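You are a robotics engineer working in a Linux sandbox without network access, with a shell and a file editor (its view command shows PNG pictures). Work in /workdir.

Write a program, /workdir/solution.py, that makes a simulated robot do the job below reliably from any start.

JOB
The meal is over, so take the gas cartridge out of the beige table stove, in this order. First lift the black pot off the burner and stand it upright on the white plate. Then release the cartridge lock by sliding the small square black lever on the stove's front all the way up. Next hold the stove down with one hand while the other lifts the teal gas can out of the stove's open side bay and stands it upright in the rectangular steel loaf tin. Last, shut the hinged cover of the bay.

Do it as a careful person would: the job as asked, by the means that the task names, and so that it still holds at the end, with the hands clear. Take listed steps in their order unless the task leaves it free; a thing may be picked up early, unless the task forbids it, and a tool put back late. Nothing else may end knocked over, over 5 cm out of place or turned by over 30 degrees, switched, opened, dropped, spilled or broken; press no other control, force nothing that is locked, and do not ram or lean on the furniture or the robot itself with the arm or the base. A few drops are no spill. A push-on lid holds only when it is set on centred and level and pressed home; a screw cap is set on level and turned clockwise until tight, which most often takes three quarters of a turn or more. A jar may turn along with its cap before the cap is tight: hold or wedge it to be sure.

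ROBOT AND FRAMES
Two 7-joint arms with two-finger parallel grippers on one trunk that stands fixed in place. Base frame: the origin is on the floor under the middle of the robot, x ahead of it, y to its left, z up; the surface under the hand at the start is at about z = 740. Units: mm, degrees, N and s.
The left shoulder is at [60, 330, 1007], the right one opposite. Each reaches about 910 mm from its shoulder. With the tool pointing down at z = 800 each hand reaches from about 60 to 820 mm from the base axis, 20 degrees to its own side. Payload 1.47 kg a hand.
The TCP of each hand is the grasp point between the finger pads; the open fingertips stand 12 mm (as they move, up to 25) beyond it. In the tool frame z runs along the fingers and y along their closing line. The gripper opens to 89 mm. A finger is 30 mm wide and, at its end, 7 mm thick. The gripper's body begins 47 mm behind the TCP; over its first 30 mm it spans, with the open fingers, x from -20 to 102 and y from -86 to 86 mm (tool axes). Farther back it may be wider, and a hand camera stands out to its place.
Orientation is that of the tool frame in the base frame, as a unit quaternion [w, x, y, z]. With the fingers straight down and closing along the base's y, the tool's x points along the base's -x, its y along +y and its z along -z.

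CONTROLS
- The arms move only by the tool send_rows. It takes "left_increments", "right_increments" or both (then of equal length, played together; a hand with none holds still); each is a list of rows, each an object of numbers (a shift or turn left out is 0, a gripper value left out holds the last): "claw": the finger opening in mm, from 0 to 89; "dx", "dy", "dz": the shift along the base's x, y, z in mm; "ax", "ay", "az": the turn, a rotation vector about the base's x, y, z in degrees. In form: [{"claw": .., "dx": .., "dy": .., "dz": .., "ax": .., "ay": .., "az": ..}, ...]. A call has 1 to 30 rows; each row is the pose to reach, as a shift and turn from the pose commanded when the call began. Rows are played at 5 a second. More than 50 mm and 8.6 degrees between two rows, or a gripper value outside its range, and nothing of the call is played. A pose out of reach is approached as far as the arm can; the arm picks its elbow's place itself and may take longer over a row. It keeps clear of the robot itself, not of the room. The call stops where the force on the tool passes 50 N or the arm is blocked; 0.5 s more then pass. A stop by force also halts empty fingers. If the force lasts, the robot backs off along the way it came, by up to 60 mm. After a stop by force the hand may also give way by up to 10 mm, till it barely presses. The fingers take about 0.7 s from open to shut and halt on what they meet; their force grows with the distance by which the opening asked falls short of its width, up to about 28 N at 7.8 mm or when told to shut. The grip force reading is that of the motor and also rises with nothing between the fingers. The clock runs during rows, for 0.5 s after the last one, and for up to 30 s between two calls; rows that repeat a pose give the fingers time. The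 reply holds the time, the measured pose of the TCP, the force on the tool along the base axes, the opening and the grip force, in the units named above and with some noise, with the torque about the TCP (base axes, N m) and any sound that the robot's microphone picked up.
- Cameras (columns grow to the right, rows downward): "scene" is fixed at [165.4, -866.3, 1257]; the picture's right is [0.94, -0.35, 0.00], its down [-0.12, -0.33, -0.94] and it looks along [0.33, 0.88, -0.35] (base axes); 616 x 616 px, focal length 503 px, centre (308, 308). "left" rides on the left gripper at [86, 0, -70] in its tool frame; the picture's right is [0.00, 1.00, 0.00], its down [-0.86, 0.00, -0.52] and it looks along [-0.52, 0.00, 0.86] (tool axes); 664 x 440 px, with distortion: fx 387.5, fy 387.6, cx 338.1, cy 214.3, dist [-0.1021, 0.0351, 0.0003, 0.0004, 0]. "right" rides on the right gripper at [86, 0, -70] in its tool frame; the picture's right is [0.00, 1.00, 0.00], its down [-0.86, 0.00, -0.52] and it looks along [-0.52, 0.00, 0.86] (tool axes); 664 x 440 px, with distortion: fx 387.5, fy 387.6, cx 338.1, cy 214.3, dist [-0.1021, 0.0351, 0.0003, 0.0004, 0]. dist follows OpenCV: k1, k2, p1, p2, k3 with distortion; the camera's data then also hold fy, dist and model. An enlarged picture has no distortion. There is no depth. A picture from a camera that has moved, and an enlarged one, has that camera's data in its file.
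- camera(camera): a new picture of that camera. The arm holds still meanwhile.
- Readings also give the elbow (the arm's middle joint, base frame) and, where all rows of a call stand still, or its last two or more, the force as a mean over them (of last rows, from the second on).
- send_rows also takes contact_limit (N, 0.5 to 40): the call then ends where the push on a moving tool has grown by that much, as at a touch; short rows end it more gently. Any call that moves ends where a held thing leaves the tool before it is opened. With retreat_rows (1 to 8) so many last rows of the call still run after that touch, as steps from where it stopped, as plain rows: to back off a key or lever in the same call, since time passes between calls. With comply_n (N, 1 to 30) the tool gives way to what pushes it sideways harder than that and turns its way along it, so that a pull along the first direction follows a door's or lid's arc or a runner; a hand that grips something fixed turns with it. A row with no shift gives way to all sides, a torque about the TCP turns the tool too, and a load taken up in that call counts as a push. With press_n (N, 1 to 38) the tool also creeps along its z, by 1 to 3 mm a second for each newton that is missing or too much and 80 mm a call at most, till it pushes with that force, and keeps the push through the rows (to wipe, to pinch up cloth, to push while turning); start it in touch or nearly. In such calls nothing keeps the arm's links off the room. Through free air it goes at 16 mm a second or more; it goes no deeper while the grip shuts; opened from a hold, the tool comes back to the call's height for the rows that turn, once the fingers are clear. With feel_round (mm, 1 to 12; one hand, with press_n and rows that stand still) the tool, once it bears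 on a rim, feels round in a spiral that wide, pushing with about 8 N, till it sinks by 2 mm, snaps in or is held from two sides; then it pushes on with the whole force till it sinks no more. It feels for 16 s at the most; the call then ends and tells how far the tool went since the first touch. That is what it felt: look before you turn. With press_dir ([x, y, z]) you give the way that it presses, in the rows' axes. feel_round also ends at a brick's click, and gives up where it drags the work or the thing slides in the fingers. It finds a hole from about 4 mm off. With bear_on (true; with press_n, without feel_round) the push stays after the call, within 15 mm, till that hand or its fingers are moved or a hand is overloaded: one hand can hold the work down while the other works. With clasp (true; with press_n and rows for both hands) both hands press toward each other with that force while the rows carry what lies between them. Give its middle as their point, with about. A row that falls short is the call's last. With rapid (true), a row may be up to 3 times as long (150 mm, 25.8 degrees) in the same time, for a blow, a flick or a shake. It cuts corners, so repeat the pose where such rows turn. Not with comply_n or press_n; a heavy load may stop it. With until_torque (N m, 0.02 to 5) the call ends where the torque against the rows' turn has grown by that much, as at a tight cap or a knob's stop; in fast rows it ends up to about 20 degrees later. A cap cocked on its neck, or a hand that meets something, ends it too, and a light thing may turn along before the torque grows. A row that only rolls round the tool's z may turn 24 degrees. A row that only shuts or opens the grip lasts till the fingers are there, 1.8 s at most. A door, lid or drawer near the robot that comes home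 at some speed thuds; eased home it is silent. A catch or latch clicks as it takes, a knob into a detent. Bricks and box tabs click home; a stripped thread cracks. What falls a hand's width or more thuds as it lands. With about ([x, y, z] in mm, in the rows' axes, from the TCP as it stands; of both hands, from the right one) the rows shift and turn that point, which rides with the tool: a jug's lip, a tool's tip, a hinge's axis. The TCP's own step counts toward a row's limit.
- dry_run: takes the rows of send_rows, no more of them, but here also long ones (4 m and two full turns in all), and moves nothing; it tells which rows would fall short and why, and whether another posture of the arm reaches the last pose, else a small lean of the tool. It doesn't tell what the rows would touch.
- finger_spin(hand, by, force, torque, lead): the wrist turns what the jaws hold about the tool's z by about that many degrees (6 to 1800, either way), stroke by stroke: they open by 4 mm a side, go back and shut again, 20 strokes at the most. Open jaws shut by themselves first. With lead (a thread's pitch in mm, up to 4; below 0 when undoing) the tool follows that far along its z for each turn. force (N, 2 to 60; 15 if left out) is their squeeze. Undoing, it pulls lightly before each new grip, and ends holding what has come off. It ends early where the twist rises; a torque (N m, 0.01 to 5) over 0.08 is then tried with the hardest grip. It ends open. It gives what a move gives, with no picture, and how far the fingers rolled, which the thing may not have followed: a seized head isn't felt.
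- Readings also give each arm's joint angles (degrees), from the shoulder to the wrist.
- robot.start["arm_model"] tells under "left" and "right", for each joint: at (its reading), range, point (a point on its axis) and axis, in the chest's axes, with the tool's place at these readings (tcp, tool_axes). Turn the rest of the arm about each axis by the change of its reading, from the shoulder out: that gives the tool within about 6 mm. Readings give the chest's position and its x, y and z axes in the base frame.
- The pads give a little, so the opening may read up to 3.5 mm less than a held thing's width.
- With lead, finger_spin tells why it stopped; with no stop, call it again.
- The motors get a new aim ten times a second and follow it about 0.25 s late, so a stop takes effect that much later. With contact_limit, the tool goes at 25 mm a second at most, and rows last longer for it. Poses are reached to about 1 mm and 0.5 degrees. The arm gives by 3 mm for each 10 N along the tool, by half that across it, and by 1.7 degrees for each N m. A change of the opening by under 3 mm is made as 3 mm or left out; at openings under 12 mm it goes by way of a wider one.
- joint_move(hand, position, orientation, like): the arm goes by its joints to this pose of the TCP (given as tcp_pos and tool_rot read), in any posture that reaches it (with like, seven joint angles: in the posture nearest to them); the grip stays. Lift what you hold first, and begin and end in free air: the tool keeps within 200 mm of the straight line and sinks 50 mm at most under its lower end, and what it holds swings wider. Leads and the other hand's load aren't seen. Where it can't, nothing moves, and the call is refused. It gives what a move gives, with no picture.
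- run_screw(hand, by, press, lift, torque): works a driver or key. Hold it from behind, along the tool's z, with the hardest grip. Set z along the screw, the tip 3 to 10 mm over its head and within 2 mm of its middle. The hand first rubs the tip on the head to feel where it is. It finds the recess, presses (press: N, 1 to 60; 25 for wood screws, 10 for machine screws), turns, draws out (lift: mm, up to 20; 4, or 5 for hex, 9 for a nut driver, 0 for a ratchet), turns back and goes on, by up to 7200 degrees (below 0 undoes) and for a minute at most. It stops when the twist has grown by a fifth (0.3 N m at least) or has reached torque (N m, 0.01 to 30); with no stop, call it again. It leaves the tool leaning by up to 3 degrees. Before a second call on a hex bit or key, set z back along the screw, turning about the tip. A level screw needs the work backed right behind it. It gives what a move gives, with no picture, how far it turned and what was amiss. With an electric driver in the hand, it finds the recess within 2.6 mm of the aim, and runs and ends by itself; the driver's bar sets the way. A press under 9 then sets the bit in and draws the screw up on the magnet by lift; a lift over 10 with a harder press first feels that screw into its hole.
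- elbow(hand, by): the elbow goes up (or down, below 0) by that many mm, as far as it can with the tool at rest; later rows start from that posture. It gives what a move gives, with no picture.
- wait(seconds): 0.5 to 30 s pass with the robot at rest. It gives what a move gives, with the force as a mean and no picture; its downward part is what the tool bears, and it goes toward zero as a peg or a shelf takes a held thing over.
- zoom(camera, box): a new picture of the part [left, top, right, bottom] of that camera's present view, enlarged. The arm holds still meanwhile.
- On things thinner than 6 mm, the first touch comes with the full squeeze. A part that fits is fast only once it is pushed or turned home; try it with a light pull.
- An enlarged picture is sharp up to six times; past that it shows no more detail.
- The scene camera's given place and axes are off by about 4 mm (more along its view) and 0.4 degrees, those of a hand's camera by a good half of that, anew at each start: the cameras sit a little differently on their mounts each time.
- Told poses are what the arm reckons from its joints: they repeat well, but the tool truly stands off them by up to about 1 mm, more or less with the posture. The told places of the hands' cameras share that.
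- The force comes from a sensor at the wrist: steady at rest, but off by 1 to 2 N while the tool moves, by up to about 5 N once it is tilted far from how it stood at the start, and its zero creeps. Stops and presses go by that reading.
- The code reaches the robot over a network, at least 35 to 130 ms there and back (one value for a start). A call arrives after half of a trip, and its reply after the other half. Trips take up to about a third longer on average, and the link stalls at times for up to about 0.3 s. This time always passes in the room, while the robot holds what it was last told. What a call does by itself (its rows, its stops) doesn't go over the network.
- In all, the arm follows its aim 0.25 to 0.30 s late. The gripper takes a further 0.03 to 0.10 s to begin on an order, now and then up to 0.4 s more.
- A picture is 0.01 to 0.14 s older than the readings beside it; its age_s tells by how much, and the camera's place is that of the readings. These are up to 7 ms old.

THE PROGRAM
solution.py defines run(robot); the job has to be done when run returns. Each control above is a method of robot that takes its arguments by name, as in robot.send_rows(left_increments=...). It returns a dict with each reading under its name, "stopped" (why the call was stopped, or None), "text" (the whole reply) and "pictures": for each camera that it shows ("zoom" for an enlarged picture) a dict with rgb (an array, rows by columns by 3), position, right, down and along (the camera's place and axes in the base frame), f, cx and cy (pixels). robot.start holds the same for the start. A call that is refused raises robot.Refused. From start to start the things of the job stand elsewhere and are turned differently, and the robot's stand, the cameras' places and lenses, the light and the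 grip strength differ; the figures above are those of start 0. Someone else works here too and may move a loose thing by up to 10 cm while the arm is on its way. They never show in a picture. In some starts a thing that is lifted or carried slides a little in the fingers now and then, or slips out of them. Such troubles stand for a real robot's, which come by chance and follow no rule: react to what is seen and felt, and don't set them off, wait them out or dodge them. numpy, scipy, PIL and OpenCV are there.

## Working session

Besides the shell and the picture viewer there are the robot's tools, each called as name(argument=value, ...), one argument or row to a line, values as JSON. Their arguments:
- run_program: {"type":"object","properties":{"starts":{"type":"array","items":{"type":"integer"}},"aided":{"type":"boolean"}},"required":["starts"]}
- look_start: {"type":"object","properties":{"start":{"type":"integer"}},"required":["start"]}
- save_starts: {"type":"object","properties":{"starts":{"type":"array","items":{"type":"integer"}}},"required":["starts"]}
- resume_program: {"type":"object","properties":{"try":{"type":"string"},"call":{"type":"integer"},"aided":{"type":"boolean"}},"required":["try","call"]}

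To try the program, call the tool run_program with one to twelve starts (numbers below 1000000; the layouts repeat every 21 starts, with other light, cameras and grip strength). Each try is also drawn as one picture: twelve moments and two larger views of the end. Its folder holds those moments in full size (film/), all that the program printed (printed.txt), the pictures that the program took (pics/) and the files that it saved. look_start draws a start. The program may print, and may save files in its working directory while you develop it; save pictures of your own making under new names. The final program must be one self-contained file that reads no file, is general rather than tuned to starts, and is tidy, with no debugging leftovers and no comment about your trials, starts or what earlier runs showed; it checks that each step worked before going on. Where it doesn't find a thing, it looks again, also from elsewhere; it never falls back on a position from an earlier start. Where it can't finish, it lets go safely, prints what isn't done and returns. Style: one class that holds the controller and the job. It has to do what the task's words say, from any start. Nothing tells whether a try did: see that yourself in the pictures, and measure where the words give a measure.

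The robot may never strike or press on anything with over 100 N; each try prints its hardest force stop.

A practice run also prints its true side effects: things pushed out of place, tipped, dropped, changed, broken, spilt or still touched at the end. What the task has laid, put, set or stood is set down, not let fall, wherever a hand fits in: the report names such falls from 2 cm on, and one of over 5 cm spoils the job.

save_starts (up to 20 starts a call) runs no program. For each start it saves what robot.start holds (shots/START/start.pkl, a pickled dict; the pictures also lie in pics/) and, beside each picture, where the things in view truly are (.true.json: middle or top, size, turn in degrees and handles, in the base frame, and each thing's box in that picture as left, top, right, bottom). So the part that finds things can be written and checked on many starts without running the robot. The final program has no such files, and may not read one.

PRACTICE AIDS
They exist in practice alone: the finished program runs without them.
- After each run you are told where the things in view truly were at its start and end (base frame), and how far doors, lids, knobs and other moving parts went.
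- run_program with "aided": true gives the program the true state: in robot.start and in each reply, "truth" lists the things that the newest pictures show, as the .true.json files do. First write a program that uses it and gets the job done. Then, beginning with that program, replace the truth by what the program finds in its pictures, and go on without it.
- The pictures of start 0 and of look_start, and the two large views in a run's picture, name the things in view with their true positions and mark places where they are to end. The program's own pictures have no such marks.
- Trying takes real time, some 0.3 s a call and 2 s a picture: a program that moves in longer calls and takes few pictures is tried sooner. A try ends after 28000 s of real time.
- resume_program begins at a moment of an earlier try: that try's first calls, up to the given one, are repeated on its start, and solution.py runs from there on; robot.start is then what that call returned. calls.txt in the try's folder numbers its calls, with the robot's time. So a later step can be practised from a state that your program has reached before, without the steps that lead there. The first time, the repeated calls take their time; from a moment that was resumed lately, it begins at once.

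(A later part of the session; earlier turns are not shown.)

```bash
cd /workdir; sed -n 1,420p dev/main.py
```

```text
"""Take the gas cartridge out of the table stove.

Lengths are in mm and angles in degrees. A thing's pose is [x, y, z, lean about x, lean about y, yaw]
in the base frame. The stove's own axes: x from its front to its back, y to its left, z up from its feet.
"""
from types import SimpleNamespace

import cv2
import numpy as np
from scipy.ndimage import map_coordinates
from scipy.optimize import least_squares
from scipy.spatial.transform import Rotation

HANDS = ('left', 'right')
UP = np.array([0.0, 0.0, 1.0])
CAMERA_AT = np.array([86.0, 0.0, -70.0])
CAMERA_ALONG = np.array([-0.516, 0.0, 0.856])
CAMERA_DOWN_TILT = 31

# Heights above the table.
FREE_AIR = 290
SURVEY_HEIGHT = 380
POT_CARRY = 143
CAN_CARRY = 190

STOVE_HALF = (130.0, 165.0)
STOVE_TOP = 82.0
BAY = (-104.5, 109.2, -154.1, -78.0)
BURNER = (0, 45, 108)
CAN_SEAT = (2, -116, 12)
LEVER_GRIP = (-160, -47, 48)
LEVER_TRAVEL = 25
LOCK_CLAW = (-65.5, -46.0, -127.0, -79.0)
HOLD_SPOT = (-105, 122, 104)
COVER_HANDLE = (-18.5, 21.0, -82.0, -74.5)
COVER_PATH = ((-175, 165), (-140, 160), (-118, 145), (-105, 125))
COVER_SHUT = (-50, -105, 112)

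POT_PROFILE = np.array([(45, 0), (54, 8), (67.5, 18), (73, 24), (76.8, 30), (79, 42), (80.3, 54),
                        (80.3, 66), (78.7, 78)])
POT_MOUTH = (71.6, 78.5)
POT_GRIP = (0, 72, 64)
PLATE_RIM = (85.0, 23.0)
PLATE_FLOOR = 8
TIN_HALF = (37.5, 80.0)
TIN_RIM = 60.0
CAN_RADIUS = 31.9
CAN_SHOULDER = 161.3
CAN_NOZZLE = (3.1, 31.9)
CAN_GRIP = (-8, 0, -10)

# Kinds of edge: weights for the outward rise in brightness, in warmth, and for any change in brightness.
DARK_EDGE = (0.7, 0, 0.3)
PALE_EDGE = (-1, 1, 0)
STEEL_EDGE = (0, 2.5, 0.15)
ANY_EDGE = (0, 1.5, 1)


def unit(vector):
    return np.asarray(vector, float) / np.linalg.norm(vector)


def turn(vector):
    return Rotation.from_rotvec(vector, degrees=True).as_matrix()


def yaw(angle):
    return turn(UP * angle)


def azimuth(vector):
    return np.degrees(np.arctan2(vector[1], vector[0]))


def apart(a, b):
    return np.hypot(a[0] - b[0], a[1] - b[1])


def at_height(point, z):
    return np.array([point[0], point[1], z], float)


def ring(count):
    angles = np.arange(count) * 2 * np.pi / count
    return np.stack([np.cos(angles), np.sin(angles), np.zeros(count)], 1)


def pointing(heading, tilt):
    """Tool axes with the fingers down, leaning by tilt toward heading, and the camera on the far side."""
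    return yaw(heading) @ turn([0, -tilt, 0]) @ np.diag([1.0, -1.0, -1.0])


def axes_of(pose):
    return turn([pose[3], pose[4], 0]) @ yaw(pose[5])


class StoveJob:
    def __init__(self, robot):
        self.robot = robot
        self.state = dict(robot.start)
        self.arms = {hand: self.read_arm(hand) for hand in HANDS}
        self.mounts = {hand: np.zeros(6) for hand in HANDS}
        self.loads = {}
        self.table = 740.0
        self.stove = self.plate = self.tin = self.pot = self.can = None
        self.pot_heading = self.can_heading = None
        self.models = {
            'stove': SimpleNamespace(
                shape=self.stove_shape, colour='white', origin=0, level=STOVE_TOP, yaws=range(-30, 31, 3),
                spread=(4, 4, 2, 0, 0, 2), score=0.3, quality=0.45,
                outline=lambda x, y: np.maximum(self.box_distance(x, y, *STOVE_HALF),
                                                -self.box_distance(x, y - CAN_SEAT[1], 107, 38))),
            'pot': SimpleNamespace(
                shape=self.pot_shape, colour='dark', origin=0, level=62, yaws=(0,),
                spread=(5, 5, 6, 3, 3, 0), score=0.3, quality=0.35, outline=lambda x, y: np.hypot(x, y) - 81),
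            'plate': SimpleNamespace(
                shape=self.plate_shape, colour='china', origin=0, level=PLATE_RIM[1], yaws=(0,),
                spread=(4, 4, 0.5, 0, 0, 0), score=0.45, quality=0.5,
                outline=lambda x, y: np.hypot(x, y) - PLATE_RIM[0]),
            'tin': SimpleNamespace(
                shape=self.tin_shape, colour='grey', origin=0, level=TIN_RIM, yaws=range(0, 180, 6),
                spread=(4, 4, 0.5, 0, 0, 3), score=0.5, quality=0.33,
                outline=lambda x, y: self.box_distance(x, y, *TIN_HALF)),
            'can': SimpleNamespace(
                shape=self.can_shape, colour='grey', origin=CAN_SHOULDER, level=CAN_SHOULDER, yaws=(0,),
                spread=(4, 4, 6, 2, 2, 0), score=0.2, quality=0.45,
                outline=lambda x, y: np.hypot(x, y) - CAN_RADIUS),
        }

    # ---------------------------------------------------------------- the job

    def run(self):
        steps = [('find the stove, the plate and the tin', self.survey, 2),
                 ('stand the pot on the plate', self.move_pot, 5),
                 ('slide the lock lever up', self.release_lock, 3),
                 ('stand the gas can in the tin', self.move_can, 5),
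                 ('shut the cover', self.shut_cover, 3)]
        for index, (_, step, tries) in enumerate(steps):
            problem = self.attempt(step, tries)
            if problem:
                print(f'Stopped because {problem}. Not done: ' + '; '.join(s[0] for s in steps[index:]) + '.')
                return
        self.withdraw()
        print('The pot is on the plate, the gas can is in the tin and the cover is shut.')

    def attempt(self, step, tries):
        """Run a step until it has checked its own success; return what went wrong if it never does."""
        problem = None
        for number in range(tries):
            try:
                step(number)
                return None
            except (RuntimeError, self.robot.Refused) as error:
                problem = str(error)
                self.withdraw()
        return problem

    def survey(self, _):
        """Find the things, and use the stove to correct how the hand cameras sit on their mounts."""
        height, down = self.table + SURVEY_HEIGHT, pointing(0, CAMERA_DOWN_TILT)
        self.travel('right', (400, -300, height), down)
        near = [self.look_from('left', (400, 150, height), down), self.look_from('right', (400, -150, height), down)]
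        self.stove = self.find('stove', near, 'right', (420, 30))
        far = [self.look_from('left', (720, 200, height), pointing(0, 36))]
        for heading, tilt, distance in ((-30, 40, 330), (25, 31, 400), (75, 36, 310)):
            axes = pointing(self.stove[5] + heading, tilt)
            near += self.looks_from('right', [self.on_stove(-20, -40, STOVE_TOP)], axes, distance)
        far.append(self.look_from('right', (720, -170, height), pointing(0, 36)))
        self.calibrate(near)
        views = [self.remount(view, self.mounts[view['hand']]) for view in near[:2] + far]
        self.plate = self.find('plate', views, 'left', (750, 150))
        self.tin = self.find('tin', views, 'right', (750, -150))
        self.pot = np.r_[self.on_stove(*BURNER), 0, 0, 0]
        self.can = np.r_[self.on_stove(*CAN_SEAT) + UP * CAN_SHOULDER, 0, 0, 0]
        self.pot_heading = self.can_heading = self.stove[5] - 18

    def move_pot(self, _):
        self.find_pot()
        if self.pot_on_plate():
            return
        self.grip_pot()
        self.find_plate()
        self.lift_pot()
        self.place_pot()
        if not self.pot_on_plate():
            raise RuntimeError('the pot does not stand upright in the middle of the plate')
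        self.park('left')

    def release_lock(self, number):
        """Slide the lever to its upper stop; a stiff lever is worked with the stove held down."""
        self.find_tin()
        self.find_stove()
        if number:
            self.hold_stove()
        axes = pointing(self.stove[5], CAMERA_DOWN_TILT)
        grip = self.on_stove(*LEVER_GRIP)
        above = self.on_stove(-205, LEVER_GRIP[1], 185)
        self.go('right', above, axes, claw=44)
        self.go('right', self.on_stove(-172, LEVER_GRIP[1], 75), axes)
        if self.touch('right', grip, 5):
            raise RuntimeError('something is in the way of the lever')
        self.move('right', claw=0, rest=4, comply_n=2)
        width, start = self.width('right'), self.position('right')
        stiffness = 15 * number
        self.touch('right', start + UP * (LEVER_TRAVEL - 4), 7 + stiffness)
        self.touch('right', start + UP * (LEVER_TRAVEL + 7), 5 + stiffness, step=2)
        rise = self.position('right')[2] - start[2]
        self.move('right', claw=44, rest=1)
        self.go('right', above, axes)
        if not 20 < width < 29:
            raise RuntimeError('the fingers did not close on the lever')
        if rise < LEVER_TRAVEL - 2.5:
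            raise RuntimeError('the lever did not go all the way up')
        view = self.find_stove()
        if self.fit(view, self.claw_shape, self.stove, (1, 1, 1, 0, 0, 0)).quality > 0.45:
            raise RuntimeError('the lock is still shut')

    def move_can(self, _):
        self.hold_stove()
        self.find_can()
        if not self.can_in_tin():
            self.pick_can()
            self.place_can()
            self.find_can()
            if not self.can_in_tin():
                raise RuntimeError('the gas can does not stand upright in the tin')
        self.park('left')

    def shut_cover(self, number):
        """Push the cover over from behind with the shut fingers and press it home."""
        if number and self.cover_is_shut(self.look_at_stove()):
            return
        self.find_stove()
        axes, along = pointing(self.stove[5], 15), COVER_SHUT[0]
        self.go('right', self.on_stove(along, -225, 260), axes, claw=0)
        self.go('right', self.on_stove(along, -225, 165), axes)
        for side, height in COVER_PATH:
            if self.touch('right', self.on_stove(along, side, height), 12):
                raise RuntimeError('the cover is blocked')
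        shut = self.on_stove(*COVER_SHUT)
        self.touch('right', shut - UP * 10, 8, step=1.2)
        gap = self.position('right')[2] - shut[2]
        self.go('right', shut + UP * 60)
        if gap > 4 or not self.cover_is_shut(self.look_at_stove()):
            raise RuntimeError('the cover is not shut')

    # ---------------------------------------------------------------- the pot

    def find_pot(self):
        axes = pointing(self.pot_heading, 30)
        view = self.look_from('left', self.aim(axes, self.pot[:3] + UP * 78, 220), axes, claw=89)
        seen = self.fit_model(view, 'pot', self.pot)
        if seen is None:
            floors = (self.table, self.on_stove(*BURNER)[2])
            seen = self.find('pot', [view], 'left', self.pot, floors)
        self.pot = seen

    def grip_pot(self):
        """Pinch the pot's wall on its left side."""
        if np.hypot(*self.pot[3:5]) > 15:
            raise RuntimeError('the pot is not upright')
        axes = pointing(self.pot_heading, 30)
        grip = self.pot[:3] + axes_of(self.pot) @ yaw(self.pot_heading) @ POT_GRIP
        self.go('left', grip + UP * 55, axes, claw=45, rest=2)
        if self.touch('left', grip, 6):
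            raise RuntimeError('the fingers met the pot\'s rim')
        self.grasp('left', 'pot', self.pot[:3], widths=(6, 20), opening=35)

    def lift_pot(self):
        """Lift the pot, rolling the hand against the sag of the one-sided load."""
        axes = turn(yaw(self.pot_heading) @ [-7.5, 0, 0]) @ self.rotation('left')
        self.go('left', self.position('left') + UP * 35, axes, step=8, rest=1)
        self.note_load('left', self.pot[:3] + UP * 35, UP)
        if self.force('left')[2] > -4:
            raise RuntimeError('the pot does not hang in the hand')

    def place_pot(self):
        source, source_heading = self.pot[:3].copy(), self.pot_heading
        for _ in range(3):
            heading = self.reach_heading('left', self.plate) + 22
            self.carry_pot(self.plate, heading)
            if self.watch_pot():
                self.carry('left', self.plate[:3] + UP * 45, heading)
                if self.watch_pot():
                    break
            self.carry_pot(source, source_heading)
            self.find_plate()
        else:
            raise RuntimeError('the plate does not stay in its place')
        floor = self.plate[:3] + UP * PLATE_FLOOR
        self.carry('left', floor + UP * 22, heading)
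        if not self.lower('left', floor, 7):
            raise RuntimeError('the pot did not come to rest on the plate')
        self.release('left')
        self.go('left', self.position('left') + (-10, 0, 110))

    def carry_pot(self, goal, heading):
        """Carry the pot above the burner's height, giving the standing gas can a wide berth."""
        height = self.table + POT_CARRY
        start = self.load_foot('left')
        stations = [start] if start[2] < height - 15 else []
        if min(apart(point, self.can) for point in np.linspace(start, goal[:3], 30)) < 135:
            stations.append(self.on_stove(140, BURNER[1], 0))
        for point in stations:
            self.carry('left', at_height(point, height), self.heading('left'))
        self.carry('left', at_height(goal, height), heading)

    def watch_pot(self):
        """See how the pot hangs in the hand; tell whether the plate is still in its place."""
        view = self.look('right')
        self.measure_load('left', view)
        plate = self.fit_model(self.hide_pot(view), 'plate', self.plate)
        if plate is not None:
            self.plate = plate
        return plate is not None

    def find_plate(self):
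        for _ in range(3):
            expected = self.plate
            view = self.look_at_plate()
            self.plate = self.find('plate', [view], 'right', self.plate)
            if apart(self.plate, expected) < 25:
                return
        raise RuntimeError('the plate does not stay in its place')

    def look_at_plate(self):
        """Look at the plate from the right, clear of the way that the left hand comes."""
        axes = pointing(50, 62)
        for distance in (400, 450, 500, 560):
            position = self.aim(axes, self.plate[:3] + UP * 60, distance)
            if self.posture('right', position, axes)[1] < 2:
                break
        return self.look_from('right', position, axes)

    def pot_on_plate(self):
        if apart(self.pot, self.plate) > 30:
            return False
        view = self.look_at_plate()
        pot = self.fit_model(view, 'pot', self.pot)
        if pot is None:
            return False
        self.pot = pot
        plate = self.fit_model(self.hide_pot(view), 'plate', self.plate)
        return (plate is not None and apart(pot, plate) < 14 and np.hypot(*pot[3:5]) < 7
                and abs(pot[2] - plate[2] - PLATE_FLOOR) < 8)

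    def hide_pot(self, view):
        solid = np.vstack([ring(24) * radius + UP * height for radius, height in POT_PROFILE])
        return self.hide(view, solid @ axes_of(self.pot).T + self.pot[:3])

    # ---------------------------------------------------------------- the stove

    def on_stove(self, x, y, z):
        return self.stove[:3] + yaw(self.stove[5]) @ (x, y, z)

    def look_at_stove(self):
        return self.look_from('right', self.on_stove(-80, -70, 330), pointing(self.stove[5], CAMERA_DOWN_TILT), claw=89)

    def find_stove(self):
        view = self.look_at_stove()
        stove = self.fit_model(view, 'stove', self.stove)
        if stove is None:
            stove = self.find('stove', [view], 'right', self.stove)
        if apart(self.can, self.on_stove(*CAN_SEAT)) < 30:
            self.can[:2] += stove[:2] - self.stove[:2]
        self.stove = stove
        return view

    def hold_stove(self):
        """Press on the stove's front left corner with the shut left fingers and keep the push."""
        spot = self.on_stove(*HOLD_SPOT)
        if np.linalg.norm(self.position('left') - spot) > 10:
            axes = pointing(self.stove[5] - 30, 0)
            self.travel('left', spot + UP * 150, axes, claw=0)
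            self.go('left', spot + UP * 15)
            if not self.touch('left', spot - UP * 12, 4):
                raise RuntimeError('the left hand did not meet the stove')
        for _ in range(3):
            if self.force('left')[2] > 12:
                return
            self.move('left', rest=5, press_n=18, press_dir=[0, 0, -1], bear_on=True)
        raise RuntimeError('the left hand does not press on the stove')

    def cover_is_shut(self, view):
        """Whether the cover's handle is seen where it lies when shut, and the bay's opening is not."""
        handle, bay = (self.fit(view, shape, self.stove, (1.5, 1.5, 1, 0, 0, 0)).quality
                       for shape in (self.handle_shape, self.bay_shape))
        return handle > 0.5 and bay < 0.45

    # ---------------------------------------------------------------- the gas can

    def can_grip(self, back=0):
        axes = pointing(self.can_heading, 50)
        return self.can[:3] + yaw(self.can_heading) @ CAN_GRIP - axes[:, 2] * back, axes

    def find_can(self):
        view = self.look_from('right', *self.can_grip(back=115), claw=85)
        seen = self.fit_model(view, 'can', self.can)
        if seen is None:
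            seen = self.find('can', [view], 'right', self.can, (self.table, self.on_stove(*CAN_SEAT)[2]))
        self.can = seen

    def pick_can(self):
        """Take the can just under its shoulder and lift it straight up, clear of the open cover."""
        if np.hypot(*self.can[3:5]) > 5:
            raise RuntimeError('the gas can is not upright')
        self.travel('right', *self.can_grip(back=115), claw=85)
        self.go('right', *self.can_grip(back=55))
        for _ in range(2):
            seen = self.fit_model(self.look('right'), 'can', self.can)
            if seen is None:
                raise RuntimeError('the gas can is not in front of the hand')
            self.can = seen
            if self.touch('right', self.can_grip()[0], 3):
                raise RuntimeError('the hand met something on its way to the gas can')
        self.hold_stove()
        self.grasp('right', 'can', self.can[:3] - UP * CAN_SHOULDER, widths=(55, 68), opening=85)
        if self.touch('right', self.position('right') + UP * 30, 12):
            raise RuntimeError('the gas can is stuck')
        self.go('right', self.position('right') + UP * (self.table + CAN_CARRY - self.load_foot('right')[2]), step=20)
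```

```bash
cd /workdir; sed -n 420,720p dev/main.py
```

```text
        self.go('right', self.position('right') + UP * (self.table + CAN_CARRY - self.load_foot('right')[2]), step=20)
        self.measure_load('right', self.look('right'))

    def place_can(self):
        for _ in range(3):
            self.check_tin()
            heading = self.reach_heading('right', self.tin)
            self.carry('right', self.tin[:3] + UP * CAN_CARRY, heading)
            for offset in (0, 4, -4):
                floor = self.tin[:3] + yaw(self.tin[5]) @ (offset, 0, 2)
                self.carry('right', floor + UP * (TIN_RIM + 30), heading)
                self.measure_load('right', self.look('right'))
                self.carry('right', floor + UP * (TIN_RIM + 10), heading)
                if self.lower('right', floor, 4):
                    self.release('right')
                    self.go('right', self.position('right') - self.rotation('right')[:, 2] * 115)
                    return
                self.go('right', self.position('right') + UP * 20)
        raise RuntimeError('the gas can does not go into the tin')

    def find_tin(self):
        """Measure the tin from above, with the arm posed much as it will be to set the can in."""
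        for _ in range(3):
            expected = self.tin
            axes = pointing(self.reach_heading('right', self.tin), 42)
            view = self.look_from('right', self.aim(axes, self.tin[:3] + UP * TIN_RIM, 290), axes, claw=89)
            self.tin = self.find('tin', [view], 'right', self.tin)
            if apart(self.tin, expected) < 25:
                return
        raise RuntimeError('the tin does not stay in its place')

    def check_tin(self):
        """Look past the held can at the tin, and take up its new place if it has been moved."""
        heading = self.reach_heading('right', self.tin)
        self.carry('right', at_height(self.load_foot('right'), self.table + CAN_CARRY), self.heading('right'))
        for back, height in ((225, CAN_CARRY), (310, CAN_CARRY + 30), (150, CAN_CARRY + 30)):
            self.carry('right', self.tin[:3] + yaw(heading) @ (-back, 0, height), heading)
            view = self.look('right')
            self.measure_load('right', view)
            tin = self.locate('tin', [self.hide_can(view)], self.tin)
            if tin is not None:
                if apart(tin, self.tin) > 5 or abs((tin[5] - self.tin[5] + 90) % 180 - 90) > 5:
                    self.tin = tin
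                return
        raise RuntimeError('the tin is not in sight')

    def can_in_tin(self):
        """Whether the can stands upright at the tin's floor, with the tin's rim seen around it."""
        foot = self.can[:3] - axes_of(self.can)[:, 2] * CAN_SHOULDER
        if apart(foot, self.tin) > 60 or np.hypot(*self.can[3:5]) > 5 or abs(foot[2] - self.table - 2) > 8:
            return False
        view = self.look_from('right', *self.can_grip(back=170))
        tin = self.fit_model(self.hide_can(view), 'tin', self.tin)
        if tin is None:
            self.find_tin()
            tin = self.tin
        return np.all(np.abs((foot - tin[:3]) @ yaw(tin[5]))[:2] < np.subtract(TIN_HALF, 22))

    def hide_can(self, view):
        solid = np.vstack([ring(24) * CAN_RADIUS - UP * depth for depth in (0, CAN_SHOULDER)] + [UP * CAN_NOZZLE[1]])
        return self.hide(view, solid @ axes_of(self.can).T + self.can[:3])

    # ---------------------------------------------------------------- holding things

    def grasp(self, hand, name, foot, widths, opening):
        self.move(hand, claw=0, rest=2)
        self.loads[hand] = SimpleNamespace(name=name, widths=widths, opening=opening, source=np.array(foot),
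                                           source_heading=self.heading(hand), foot=None, axis=None)
        self.note_load(hand, foot, UP)
        if not widths[0] < self.width(hand) < widths[1]:
            self.release(hand)
            raise RuntimeError(f'the fingers did not close on the {name}')

    def release(self, hand):
        self.track_load(hand)
        self.move(hand, claw=self.loads.pop(hand).opening, rest=2)

    def note_load(self, hand, foot, axis):
        """Keep where the held thing's foot and axis are in the tool frame."""
        load, axes = self.loads[hand], self.rotation(hand)
        load.foot, load.axis = (foot - self.position(hand)) @ axes, axis @ axes

    def load_foot(self, hand):
        return self.position(hand) + self.rotation(hand) @ self.loads[hand].foot

    def track_load(self, hand):
        """Carry the held thing's pose along with the hand."""
        load = self.loads[hand]
        axis = self.rotation(hand) @ load.axis
        origin = self.load_foot(hand) + axis * self.models[load.name].origin
        setattr(self, load.name, np.r_[origin, np.degrees(np.cross(UP, axis))])
        setattr(self, load.name + '_heading', self.heading(hand))

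    def measure_load(self, hand, view):
        """See whether the held thing has slid or tilted in the fingers."""
        self.track_load(hand)
        name = self.loads[hand].name
        for widen in (1, 2):
            pose = self.fit_model(view, name, getattr(self, name), widen)
            if pose is not None:
                axis = axes_of(pose)[:, 2]
                self.note_load(hand, pose[:3] - axis * self.models[name].origin, axis)
                self.track_load(hand)
                return

    def carry(self, hand, foot, heading):
        """Bring the held thing upright, with its foot to this point and the hand facing this heading."""
        load, axes = self.loads[hand], self.rotation(hand)
        axes = turn(np.degrees(np.cross(axes @ load.axis, UP))) @ axes
        axes = yaw(heading - self.heading(hand, axes)) @ axes
        self.go(hand, foot - axes @ load.foot, axes, step=25)
        if abs(self.state[f'{hand}_joint angles'][2]) > 30 and foot[2] > self.table + 100:
            self.call('elbow', hand=hand, by=200)

    def lower(self, hand, floor, limit):
        """Lower the held thing until it touches; tell whether that was at the floor's height."""
        drop = self.load_foot(hand)[2] - floor[2]
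        touched = self.touch(hand, self.position(hand) - UP * (drop + 14), limit)
        return touched and self.load_foot(hand)[2] - floor[2] < 18

    def withdraw(self):
        """Stand anything still held back where it was taken from, and take both hands up out of the way."""
        for hand in reversed(HANDS):
            for action in (self.put_back, self.park):
                try:
                    action(hand)
                except (RuntimeError, self.robot.Refused):
                    continue

    def put_back(self, hand):
        if hand not in self.loads:
            return
        load = self.loads[hand]
        if apart(self.load_foot(hand), load.source) > 10:
            height = self.table + (POT_CARRY if load.name == 'pot' else CAN_CARRY)
            self.carry(hand, at_height(self.load_foot(hand), height), self.heading(hand))
            self.carry(hand, at_height(load.source, height), load.source_heading)
        if self.load_foot(hand)[2] > load.source[2] + 3:
            self.lower(hand, load.source, 4)
        self.release(hand)
        self.go(hand, self.position(hand) - self.rotation(hand)[:, 2] * 70)

    def park(self, hand):
        if hand not in self.loads:
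            side = 300 if hand == 'left' else -300
            self.travel(hand, (400, side, self.table + SURVEY_HEIGHT), pointing(0, CAMERA_DOWN_TILT))

    # ---------------------------------------------------------------- moving

    def call(self, control, **arguments):
        """Use a control, keep its readings, and notice a held thing that has slipped out."""
        for hand in self.loads:
            self.track_load(hand)
        reply = getattr(self.robot, control)(**arguments)
        self.state.update(reply)
        for hand, load in list(self.loads.items()):
            if self.width(hand) < load.widths[0] - 3 or (
                    'left the tool' in (reply['stopped'] or '') and f'{hand}_increments' in arguments):
                self.track_load(hand)
                del self.loads[hand]
                raise RuntimeError(f'the {load.name} slipped out of the fingers')
        return reply

    def position(self, hand):
        return np.array(self.state[f'{hand}_tcp_pos'], float)

    def rotation(self, hand):
        return Rotation.from_quat(np.roll(self.state[f'{hand}_tool_rot'], -1)).as_matrix()

    def force(self, hand):
        return np.array(self.state[f'{hand}_ft_force'], float)

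    def width(self, hand):
        return self.state[f'{hand}_width']

    def heading(self, hand, axes=None):
        return azimuth((self.rotation(hand) if axes is None else axes)[:, 1]) + 90

    def reach_heading(self, hand, point):
        return azimuth(point[:3] - self.arms[hand].points[0])

    def move(self, hand, position=None, axes=None, claw=None, step=35.0, rest=0, **options):
        """Move along a straight line; return why the move was stopped, or None."""
        for _ in range(5):
            shift = np.zeros(3) if position is None else np.subtract(position, self.position(hand))
            spin = np.zeros(3) if axes is None else self.turn_to(hand, axes)
            count = int(np.ceil(max(1, np.linalg.norm(shift) / step, np.linalg.norm(spin) / 7)))
            sent = min(count, 30 - rest)
            rows = [dict(zip(('dx', 'dy', 'dz', 'ax', 'ay', 'az'), (np.r_[shift, spin] * part / count).tolist()))
                    for part in list(range(1, sent + 1)) + [sent] * rest]
            if claw is not None:
                rows[0]['claw'] = float(claw)
            stopped = self.call('send_rows', **{f'{hand}_increments': rows}, **options)['stopped']
            if stopped or sent == count:
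                break
        return stopped

    def turn_to(self, hand, axes):
        return Rotation.from_matrix(axes @ self.rotation(hand).T).as_rotvec(degrees=True)

    def is_at(self, hand, position, axes, tolerance):
        return (np.linalg.norm(self.position(hand) - position) < tolerance
                and (axes is None or np.linalg.norm(self.turn_to(hand, axes)) < tolerance / 2))

    def go(self, hand, position, axes=None, **options):
        """A straight move through free air, which has to arrive."""
        for _ in range(2):
            if self.move(hand, position, axes, **options):
                raise RuntimeError(f'the {hand} hand was stopped on its way')
            if self.is_at(hand, position, axes, 7):
                return
        raise RuntimeError(f'the {hand} hand cannot reach its goal')

    def touch(self, hand, position, limit, step=35.0):
        """Move slowly toward a point; tell whether the hand met something on the way."""
        if self.move(hand, position, step=step, contact_limit=limit):
            return True
        if not self.is_at(hand, position, None, 7):
            raise RuntimeError(f'the {hand} hand cannot reach its goal')
        return False

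    def travel(self, hand, position, axes, claw=None):
        """Take an empty hand up into free air, across in the elbow-up posture, and down to a pose."""
        position, safe = np.array(position, float), self.table + FREE_AIR
        if self.is_at(hand, position, axes, 90) and self.position(hand)[2] > self.table + 200:
            if not self.is_at(hand, position, axes, 8) or (claw is not None and abs(claw - self.width(hand)) > 5):
                self.go(hand, position, axes, claw=claw)
            return
        if self.position(hand)[2] < safe - 10:
            inward = yaw(self.reach_heading(hand, self.position(hand))) @ (-1, 0, 0)
            stretch = max(apart(self.position(hand), self.arms[hand].points[0]) - 740, 0)
            self.go(hand, at_height(self.position(hand) + inward * stretch, safe))
        above = at_height(position, max(position[2], safe))
        joints, miss = self.posture(hand, above, axes)
        if miss > 20:
            raise RuntimeError(f'the {hand} hand cannot reach its goal')
        orientation = np.roll(Rotation.from_matrix(axes).as_quat(), 1)
        try:
            self.call('joint_move', hand=hand, position=above.tolist(), orientation=orientation.tolist(),
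                      like=joints.tolist())
        except self.robot.Refused:
            self.go(hand, above, axes)
        if not self.is_at(hand, position, axes, 5) or (claw is not None and abs(claw - self.width(hand)) > 5):
            self.go(hand, position, axes, claw=claw)

    def read_arm(self, hand):
        model = self.state['arm_model'][hand]
        axes, origin = np.array(self.state['chest axes']), np.array(self.state['chest position'])
        return SimpleNamespace(
            zero=np.array(model['at']), limits=np.array(model['range']),
            axes=np.array([unit(axis) for axis in model['axis']]) @ axes,
            points=np.array(model['point']) @ axes + origin,
            tcp=np.array(model['tcp']) @ axes + origin, tool=(np.array(model['tool_axes']) @ axes).T)

    def kinematics(self, hand, joints):
        """The TCP, the tool's axes and the Jacobian at these joint angles."""
        arm = self.arms[hand]
        rotation, shift, axes, points = np.eye(3), np.zeros(3), [], []
        for joint, axis, point in zip(turn(arm.axes * (joints - arm.zero)[:, None]), arm.axes, arm.points):
            axes.append(rotation @ axis)
            points.append(rotation @ point + shift)
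            shift = shift + rotation @ (point - joint @ point)
            rotation = rotation @ joint
        tcp = rotation @ arm.tcp + shift
        return tcp, rotation @ arm.tool, np.vstack([np.cross(axes, tcp - points).T, np.transpose(axes) * 300])

    def posture(self, hand, position, axes):
        """Elbow-up joint angles with little roll in upper arm and forearm, and by how much they miss the pose."""
        arm = self.arms[hand]
        swing = azimuth(position - axes[:, 2] * 246 - arm.points[0]) * arm.axes[0][2]
        dislike = np.array([0, 0, 1, 0, 0.25, 0, 0.1])
        found = []
        for roll, bend in ((0, 45), (0, -25), (60, 40), (-60, 40)):
            joints = np.array([swing, 0, 0, 120, roll, bend, 0], float)
            for pull in [100] * 45 + [0] * 15:
                tcp, tool, jacobian = self.kinematics(hand, joints)
                error = np.r_[position - tcp, Rotation.from_matrix(axes @ tool.T).as_rotvec() * 300]
                change = np.linalg.solve(jacobian.T @ jacobian + np.diag(pull * dislike + 400),
                                         jacobian.T @ error - pull * dislike * np.radians(joints))
                change *= 0.3 / max(np.abs(change).max(), 0.3)
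                joints = np.clip(joints + np.degrees(change), arm.limits[:, 0] + 5, arm.limits[:, 1] - 5)
            miss = np.linalg.norm(error)
            found.append((2 * miss + dislike @ np.radians(joints) ** 2 + 0.15 * (joints[5] < 0), joints, miss))
        return min(found, key=lambda entry: entry[0])[1:]

    # ---------------------------------------------------------------- pictures

    @staticmethod
    def aim(axes, target, distance):
        """Where the TCP has to be for the camera to look at the target from this distance."""
        return target - axes @ (CAMERA_ALONG * distance + CAMERA_AT)

    def look_from(self, hand, position, axes, claw=None):
        self.travel(hand, position, axes, claw)
        return self.look(hand)

    def looks_from(self, hand, targets, axes, distance):
        """Views of those of the targets that the hand can get to."""
        views = []
        for target in targets:
            try:
```

```bash
cd /workdir; sed -n 720,1000p dev/main.py
```

```text
            try:
                views.append(self.look_from(hand, self.aim(axes, target, distance), axes, claw=89))
            except RuntimeError:
                continue
        return views

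    def look(self, hand):
        """A picture from the settled hand, with its colour maps and the fingers masked out."""
        self.call('wait', seconds=0.5)
        view = self.remount(self.call('camera', camera=hand)['pictures'][hand], self.mounts[hand])
        return self.prepare(view, hand)

    def prepare(self, view, hand):
        rgb = cv2.GaussianBlur(view['rgb'].astype(np.float32), (0, 0), 0.8)
        red, green, blue = np.moveaxis(np.log(rgb + 15), -1, 0)
        light, warm = np.log(rgb.mean(-1) + 25), 1.5 * red - green - 0.5 * blue
        view = dict(view, hand=hand, light=light, warm=warm, free=np.pad(np.ones_like(light[6:, 6:]), 3))
        width = self.width(hand)
        tip = 14 + (89 - width) * 0.16
        for part in (((15, 0, tip), (15, 9, tip), (15, 0, -30), (15, 18, -30)),
                     ((11, 5, -10), (11, 20, -10), (11, 0, -45), (11, 48, -45), (11, 35, -25))):
            for side in (-1, 1):
                corners = np.array([(edge * x, side * (width / 2 + y), z) for x, y, z in part for edge in (-1, 1)])
                view = self.hide(view, corners @ self.rotation(hand).T + self.position(hand))
        wood = (view['free'] > 0) & (warm > 0.15) & (warm < 0.65) & (rgb.mean(-1) > 60)
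        if wood.sum() < 500:
            wood = view['free'] > 0
        wood_light, wood_warm = np.median(light[wood]), max(np.median(warm[wood]), 0.2)
        view['white'] = np.clip((light - wood_light - 0.22) / 0.15, -1, 1)
        view['dark'] = np.clip((wood_light - light - 0.35) / 0.2, -1, 1)
        view['grey'] = np.clip((0.4 - warm / wood_warm) / 0.25, -1, 1)
        view['china'] = np.minimum(view['white'], view['grey'])
        return view

    def hide(self, view, points):
        """The view with whatever lies within the outline of these points masked out."""
        free = view['free'].copy()
        hull = cv2.convexHull(self.project(view, points).clip(-5000, 5000).astype(np.int32))
        cv2.fillConvexPoly(free, hull, 0)
        cv2.polylines(free, [hull], True, 0, 10)
        return dict(view, free=free)

    @staticmethod
    def remount(view, correction):
        """The view with its camera shifted and turned by a correction given in the camera's own axes."""
        axes = np.array([view['right'], view['down'], view['along']], float).T
        right, down, along = (axes @ turn(correction[3:])).T
        return dict(view, position=view['position'] + axes @ correction[:3], right=right, down=down, along=along)

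    @staticmethod
    def project(view, points):
        offset = points - view['position']
        depth = np.maximum(offset @ view['along'], 1.0)
        x, y = offset @ view['right'] / depth, offset @ view['down'] / depth
        k1, k2, p1, p2, k3 = view.get('dist', np.zeros(5))
        r2 = np.minimum(x * x + y * y, 2.0)
        gain = 1 + r2 * (k1 + r2 * (k2 + r2 * k3))
        column = x * gain + 2 * p1 * x * y + p2 * (r2 + 2 * x * x)
        row = y * gain + 2 * p2 * x * y + p1 * (r2 + 2 * y * y)
        return np.stack([view['cx'] + view['f'] * column, view['cy'] + view.get('fy', view['f']) * row], -1)

    @staticmethod
    def sample(image, pixels):
        return map_coordinates(image, [pixels[..., 1], pixels[..., 0]], order=1, mode='constant')

    def calibrate(self, views):
        """Solve for the stove's pose and both cameras' mounts from the stove's edges in several views."""
        guess = np.r_[self.stove[:2], self.table, 0, 0, self.stove[5]]
        fits = [(view, self.fit(view, self.stove_shape, guess, (4, 4, 4, 0.3, 0.3, 1.5))) for view in views]
        fits = [(view, fit) for view, fit in fits if fit.quality > self.models['stove'].quality]
        if len(fits) < 3:
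            raise RuntimeError('the stove is not seen well enough')
        spread = np.r_[30, 30, 1.5, 0.03, 0.03, 5, [2, 2, 2.5, 0.25, 0.25, 0.25] * 2, [0.4] * 3 * len(fits)]

        def split(scaled):
            values = scaled * spread
            return guess + values[:6], dict(zip(HANDS, values[6:18].reshape(2, 6))), values[18:].reshape(-1, 3)

        def misfit(scaled):
            pose, mounts, arm_errors = split(scaled)
            errors = [scaled]
            for (view, fit), arm_error in zip(fits, arm_errors):
                pixels = self.project(self.remount(view, mounts[view['hand']]),
                                      fit.points @ axes_of(pose).T + pose[:3] + arm_error)
                errors.append(((pixels * fit.normals).sum(1) - fit.targets) * np.sqrt(fit.weights) / 0.8)
            return np.concatenate(errors)

        self.stove, mounts, _ = split(least_squares(misfit, np.zeros(len(spread))).x)
        self.mounts, self.table = mounts, self.stove[2]

    # ---------------------------------------------------------------- finding things

    def find(self, name, views, hand, around, floors=None):
        """A thing's pose from these views or, failing that, from new ones taken around a point."""
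        pose = self.locate(name, views, floors=floors)
        for x, y in ((0, 0), (130, 0), (-130, 0), (0, 150), (0, -150), (130, 150), (130, -150)):
            if pose is not None:
                break
            target = np.array([around[0] + x, around[1] + y, self.table])
            axes = pointing(self.reach_heading(hand, target), 40)
            pose = self.locate(name, self.looks_from(hand, [target], axes, 480), floors=floors)
        if pose is None:
            raise RuntimeError(f'the {name} was not found')
        return pose

    def locate(self, name, views, expected=None, floors=None):
        """A thing's pose from its patch of colour and then its edges, or None."""
        model = self.models[name]
        guesses = [] if expected is None else [expected]
        for floor in floors or (self.table,):
            guesses += self.search(model, views, floor)
        fits = [self.fit(view, model.shape, guess, model.spread) for guess in guesses for view in views]
        best = max(fits, key=lambda fit: fit.quality, default=None)
        return best.pose if best and best.quality > model.quality else None

    def fit_model(self, view, name, guess, widen=1):
        model = self.models[name]
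        fit = self.fit(view, model.shape, guess, np.multiply(model.spread, widen))
        return fit.pose if fit.quality > model.quality else None

    def search(self, model, views, floor, cell=4):
        """Rough poses at which a map of the table, seen from above, has the thing's colour within its outline."""
        if not views:
            return []
        grid = np.stack(np.meshgrid(np.arange(100, 1100, cell), np.arange(-600, 600, cell), floor + model.level,
                                    indexing='ij'), -1)[:, :, 0]
        total = seen = 0
        for view in views:
            pixels = self.project(view, grid)
            free = self.sample(view['free'], pixels)
            total, seen = total + free * self.sample(view[model.colour], pixels), seen + free
        colour = (total / np.maximum(seen, 1)).astype(np.float32)
        patch = np.stack(np.meshgrid(*[np.arange(-240, 241, cell)] * 2, indexing='ij'), -1)
        scores = []
        for angle in model.yaws:
            distance = model.outline(*np.moveaxis(patch @ yaw(angle)[:2, :2], -1, 0))
            inside, outside = (distance > -30) & (distance < -1), (distance > 1) & (distance < 21)
            template = (inside / inside.sum() - outside / outside.sum()) / 2
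            scores.append(cv2.filter2D(colour, -1, template, borderType=cv2.BORDER_CONSTANT))
        score, which, guesses = np.max(scores, 0), np.argmax(scores, 0), []
        enough = max(model.score, score.max() - 0.2)
        while score.max() > enough and len(guesses) < 3:
            peak = np.unravel_index(score.argmax(), score.shape)
            guesses.append(np.r_[grid[peak][:2], floor + model.origin, 0, 0, model.yaws[which[peak]]])
            score[np.linalg.norm(grid - grid[peak], axis=-1) < 50] = -1
        return guesses

    def fit(self, view, shape, guess, spread):
        """Fit a shape's edges to the picture's, letting the pose stray from the guess by about the spread."""
        pose, spread = np.array(guess, float), np.array(spread, float)
        loose = np.flatnonzero(spread)
        random = np.random.default_rng(0)
        for scale in (1, 0.3, 0.05, 0.02):
            contour = self.contour(view, shape, pose, loose)
            if contour.share < 0.25:
                return SimpleNamespace(pose=pose, quality=0.0)
            slopes = contour.slopes * spread[loose]
            doubt = scale * np.sqrt((slopes ** 2).sum(1).mean())
            places, strengths = self.edges(view, contour, int(min(3 * doubt + 5, 70)))
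            strayed = (pose - guess)[loose] / spread[loose]

            def match(change, width):
                return strengths * np.exp(-0.5 * ((places - (change @ slopes.T)[..., None]) / width) ** 2)

            change = np.zeros(len(loose))
            if scale > 0.1:
                trials = random.normal(size=(1500, len(loose))) * scale * 1.3
                for shrink in (0.12, 0.05, 0.02):
                    score = match(trials, max(doubt * shrink, 1.2)).max(-1).mean(-1)
                    elite = trials[np.argsort(0.004 * ((trials + strayed) ** 2).sum(1) - score)[:20]]
                    trials = np.repeat(elite, 30, 0) + random.normal(size=(600, len(loose))) * scale * shrink * 1.5
                change = elite[0]
            for width in (2, 1.5, 1.2, 1):
                matches = match(change, width)
                weights, targets = matches.max(1), places[np.arange(len(places)), matches.argmax(1)]
                change = np.linalg.solve(slopes.T @ (slopes * weights[:, None]) + 4 * np.eye(len(loose)),
                                         slopes.T @ (weights * targets) - 4 * strayed)
            pose[loose] += change * spread[loose]
        return SimpleNamespace(pose=pose, quality=weights.mean() * min(1, contour.share / 0.4), weights=weights,
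                               points=contour.points, normals=contour.normals,
                               targets=targets + (contour.pixels * contour.normals).sum(1))

    def contour(self, view, shape, pose, loose):
        """The shape's unmasked edge points in the picture, and how they move across the edge with the pose."""
        axes = axes_of(pose)
        parts = shape((view['position'] - pose[:3]) @ axes)
        points, outward, kinds = (np.vstack([np.broadcast_to(part[i], part[0].shape) for part in parts])
                                  for i in range(3))

        def picture(local, at=pose):
            return self.project(view, local @ axes_of(at).T + at[:3])

        seen = self.sample(view['free'], picture(points)) > 0.5
        points, outward, kinds = points[seen], outward[seen], kinds[seen]
        pixels = picture(points)
        along = picture(points + np.cross(UP, outward)) - pixels
        normals = along[:, ::-1] * (1, -1) / (np.linalg.norm(along, axis=1, keepdims=True) + 1e-9)
        normals *= np.sign(((picture(points + outward) - pixels) * normals).sum(1, keepdims=True))
        slopes = np.transpose([((picture(points, pose + np.eye(6)[i] / 10) - pixels) * normals).sum(1) * 10
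                               for i in loose])
        return SimpleNamespace(points=points, pixels=pixels, normals=normals, kinds=kinds, slopes=slopes,
                               share=seen.mean())

    def edges(self, view, contour, reach):
        """For each contour point, the places and strengths of the clearest edges across it, within reach."""
        steps = np.arange(-reach - 1, reach + 1.1, 0.5)
        across = contour.pixels[:, None] + steps[:, None] * contour.normals[:, None]
        light, warm, free = (self.sample(view[key], across) for key in ('light', 'warm', 'free'))
        light, warm = light[:, 4:] - light[:, :-4], warm[:, 4:] - warm[:, :-4]
        by_light, by_warmth, by_either = contour.kinds.T[..., None]
        edge = np.maximum(by_light * light + by_warmth * warm, 0) + by_either * np.abs(light)
        edge *= free[:, 4:] * free[:, :-4] > 0.9
        before, here, after = edge[:, :-2], edge[:, 1:-1], edge[:, 2:]
        strengths = np.where((here > before) & (here >= after), here ** 2 / (here ** 2 + 0.12 ** 2), 0)
        places = steps[3:-3] + (0.25 * (before - after) / np.minimum(before + after - 2 * here, -1e-9)).clip(-1, 1)
        best = np.argsort(-strengths, axis=1)[:, :8]
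        return np.take_along_axis(places, best, 1), np.take_along_axis(strengths, best, 1)

    # ---------------------------------------------------------------- shapes
    # A shape is a list of (edge points, outward directions, kind of edge), as seen from an eye in its own frame.

    @staticmethod
    def box_distance(x, y, half_x, half_y):
        return np.maximum(np.abs(x) - half_x, np.abs(y) - half_y)

    @staticmethod
    def side(middle, outward, half_length, kind, spacing):
        along = np.linspace(-half_length, half_length, int(2 * half_length / spacing) + 2)
        return middle + along[:, None] * np.cross(UP, outward), np.array(outward, float), kind

    def rectangle(self, bounds, height, corner, kind, spacing):
        x0, x1, y0, y1 = bounds
        x, y, half_x, half_y = (x0 + x1) / 2, (y0 + y1) / 2, (x1 - x0) / 2 - corner, (y1 - y0) / 2 - corner
        return [self.side((x0, y, height), (-1, 0, 0), half_y, kind, spacing),
                self.side((x1, y, height), (1, 0, 0), half_y, kind, spacing),
                self.side((x, y0, height), (0, -1, 0), half_x, kind, spacing),
                self.side((x, y1, height), (0, 1, 0), half_x, kind, spacing)]

    @staticmethod
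    def circle(radius, height, kind, count):
        return ring(count) * radius + UP * height, ring(count), kind

    def bay_shape(self, _):
        return self.rectangle(BAY, STOVE_TOP, 6, (1, 0, 0), 6)

    def stove_shape(self, eye):
        parts, rounding = self.bay_shape(eye), 8
        for outward, half, half_length in (((1, 0, 0), STOVE_HALF[0], 150), ((-1, 0, 0), STOVE_HALF[0], 150),
                                           ((0, 1, 0), STOVE_HALF[1], 115)):
            outward = np.array(outward, float)
            middle = outward * (half - rounding) + UP * (STOVE_TOP - rounding)
            sight = eye - middle
            if sight @ outward < 0:
                grazed = middle + rounding * unit(sight[2] * outward - (sight @ outward) * UP)
                parts.append(self.side(grazed, outward, half_length, PALE_EDGE, 6))
        return parts

    def claw_shape(self, _):
        return self.rectangle(LOCK_CLAW, STOVE_TOP - 4, 2, (0, 0, 1), 2)[:3]

    def handle_shape(self, _):
        return self.rectangle(COVER_HANDLE, STOVE_TOP + 12, 1.5, (1, 0, 0), 2)

    def pot_shape(self, eye):
        outward = ring(96)
        slope = (POT_PROFILE[:, 0] - (outward @ eye)[:, None]) / np.maximum(eye[2] - POT_PROFILE[:, 1], 1)
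        radius, height = POT_PROFILE[slope.argmax(1)].T[..., None]
        return [(outward * radius + UP * height, outward, DARK_EDGE), self.circle(*POT_MOUTH, DARK_EDGE, 64)]

    def plate_shape(self, _):
        return [self.circle(*PLATE_RIM, PALE_EDGE, 96)]

    def tin_shape(self, _):
        return self.rectangle((-TIN_HALF[0], TIN_HALF[0], -TIN_HALF[1], TIN_HALF[1]), TIN_RIM, 9, STEEL_EDGE, 3)

    def can_shape(self, _):
        return [self.circle(CAN_RADIUS, 0, ANY_EDGE, 72), self.circle(*CAN_NOZZLE, (-1, 0, 0), 32)]


def run(robot):
    StoveJob(robot).run()
```

```bash
cd /workdir; cat dev/main.py dev/dbg.py > solution.py; cat dev/sum.py
```

```text
import sys,re,glob,numpy as np
for d in sorted(sum([glob.glob(a) for a in sys.argv[1:]],[]),key=lambda d:int(d.split('start')[1])):
    L=open(d+'/log.txt').read().split('\n'); Q={}; E={}; J=[]; notes=[]
    for l in L:
        m=re.match(r'\s+fit v\S+ (\w+) \[.*\] moved ([\d.]+) q ([\d.]+)(?: ERR \[(.*?)\])?',l)
        if m:
            Q.setdefault(m[1],[]).append(float(m[3]))
            if m[4]: E.setdefault(m[1],[]).append(np.hypot(*np.array(m[4].split(),float)[:2]))
        m=re.search(r' q \[(.*?)\]',l)
        if m: J.append([int(x) for x in m[1].split(',')])
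        if 'FAILED' in l or 'REFUSED' in l: notes.append(l.strip()[:150])
        if 'heard' in l and 'shut_cover' not in l: notes.append('SOUND '+l[:70])
    J=np.array(J)
    print(d.split('/')[-1],' '.join('%s %.2f'%(k[:5],min(v))+('(%.1f)'%max(E[k]) if k in E else '') for k,v in Q.items()),'q1',abs(J[:,0]).max(),'q3',abs(J[:,2]).max(),'el',sum(' e:' in l for l in L))
    for n in notes: print('     ',n)
```

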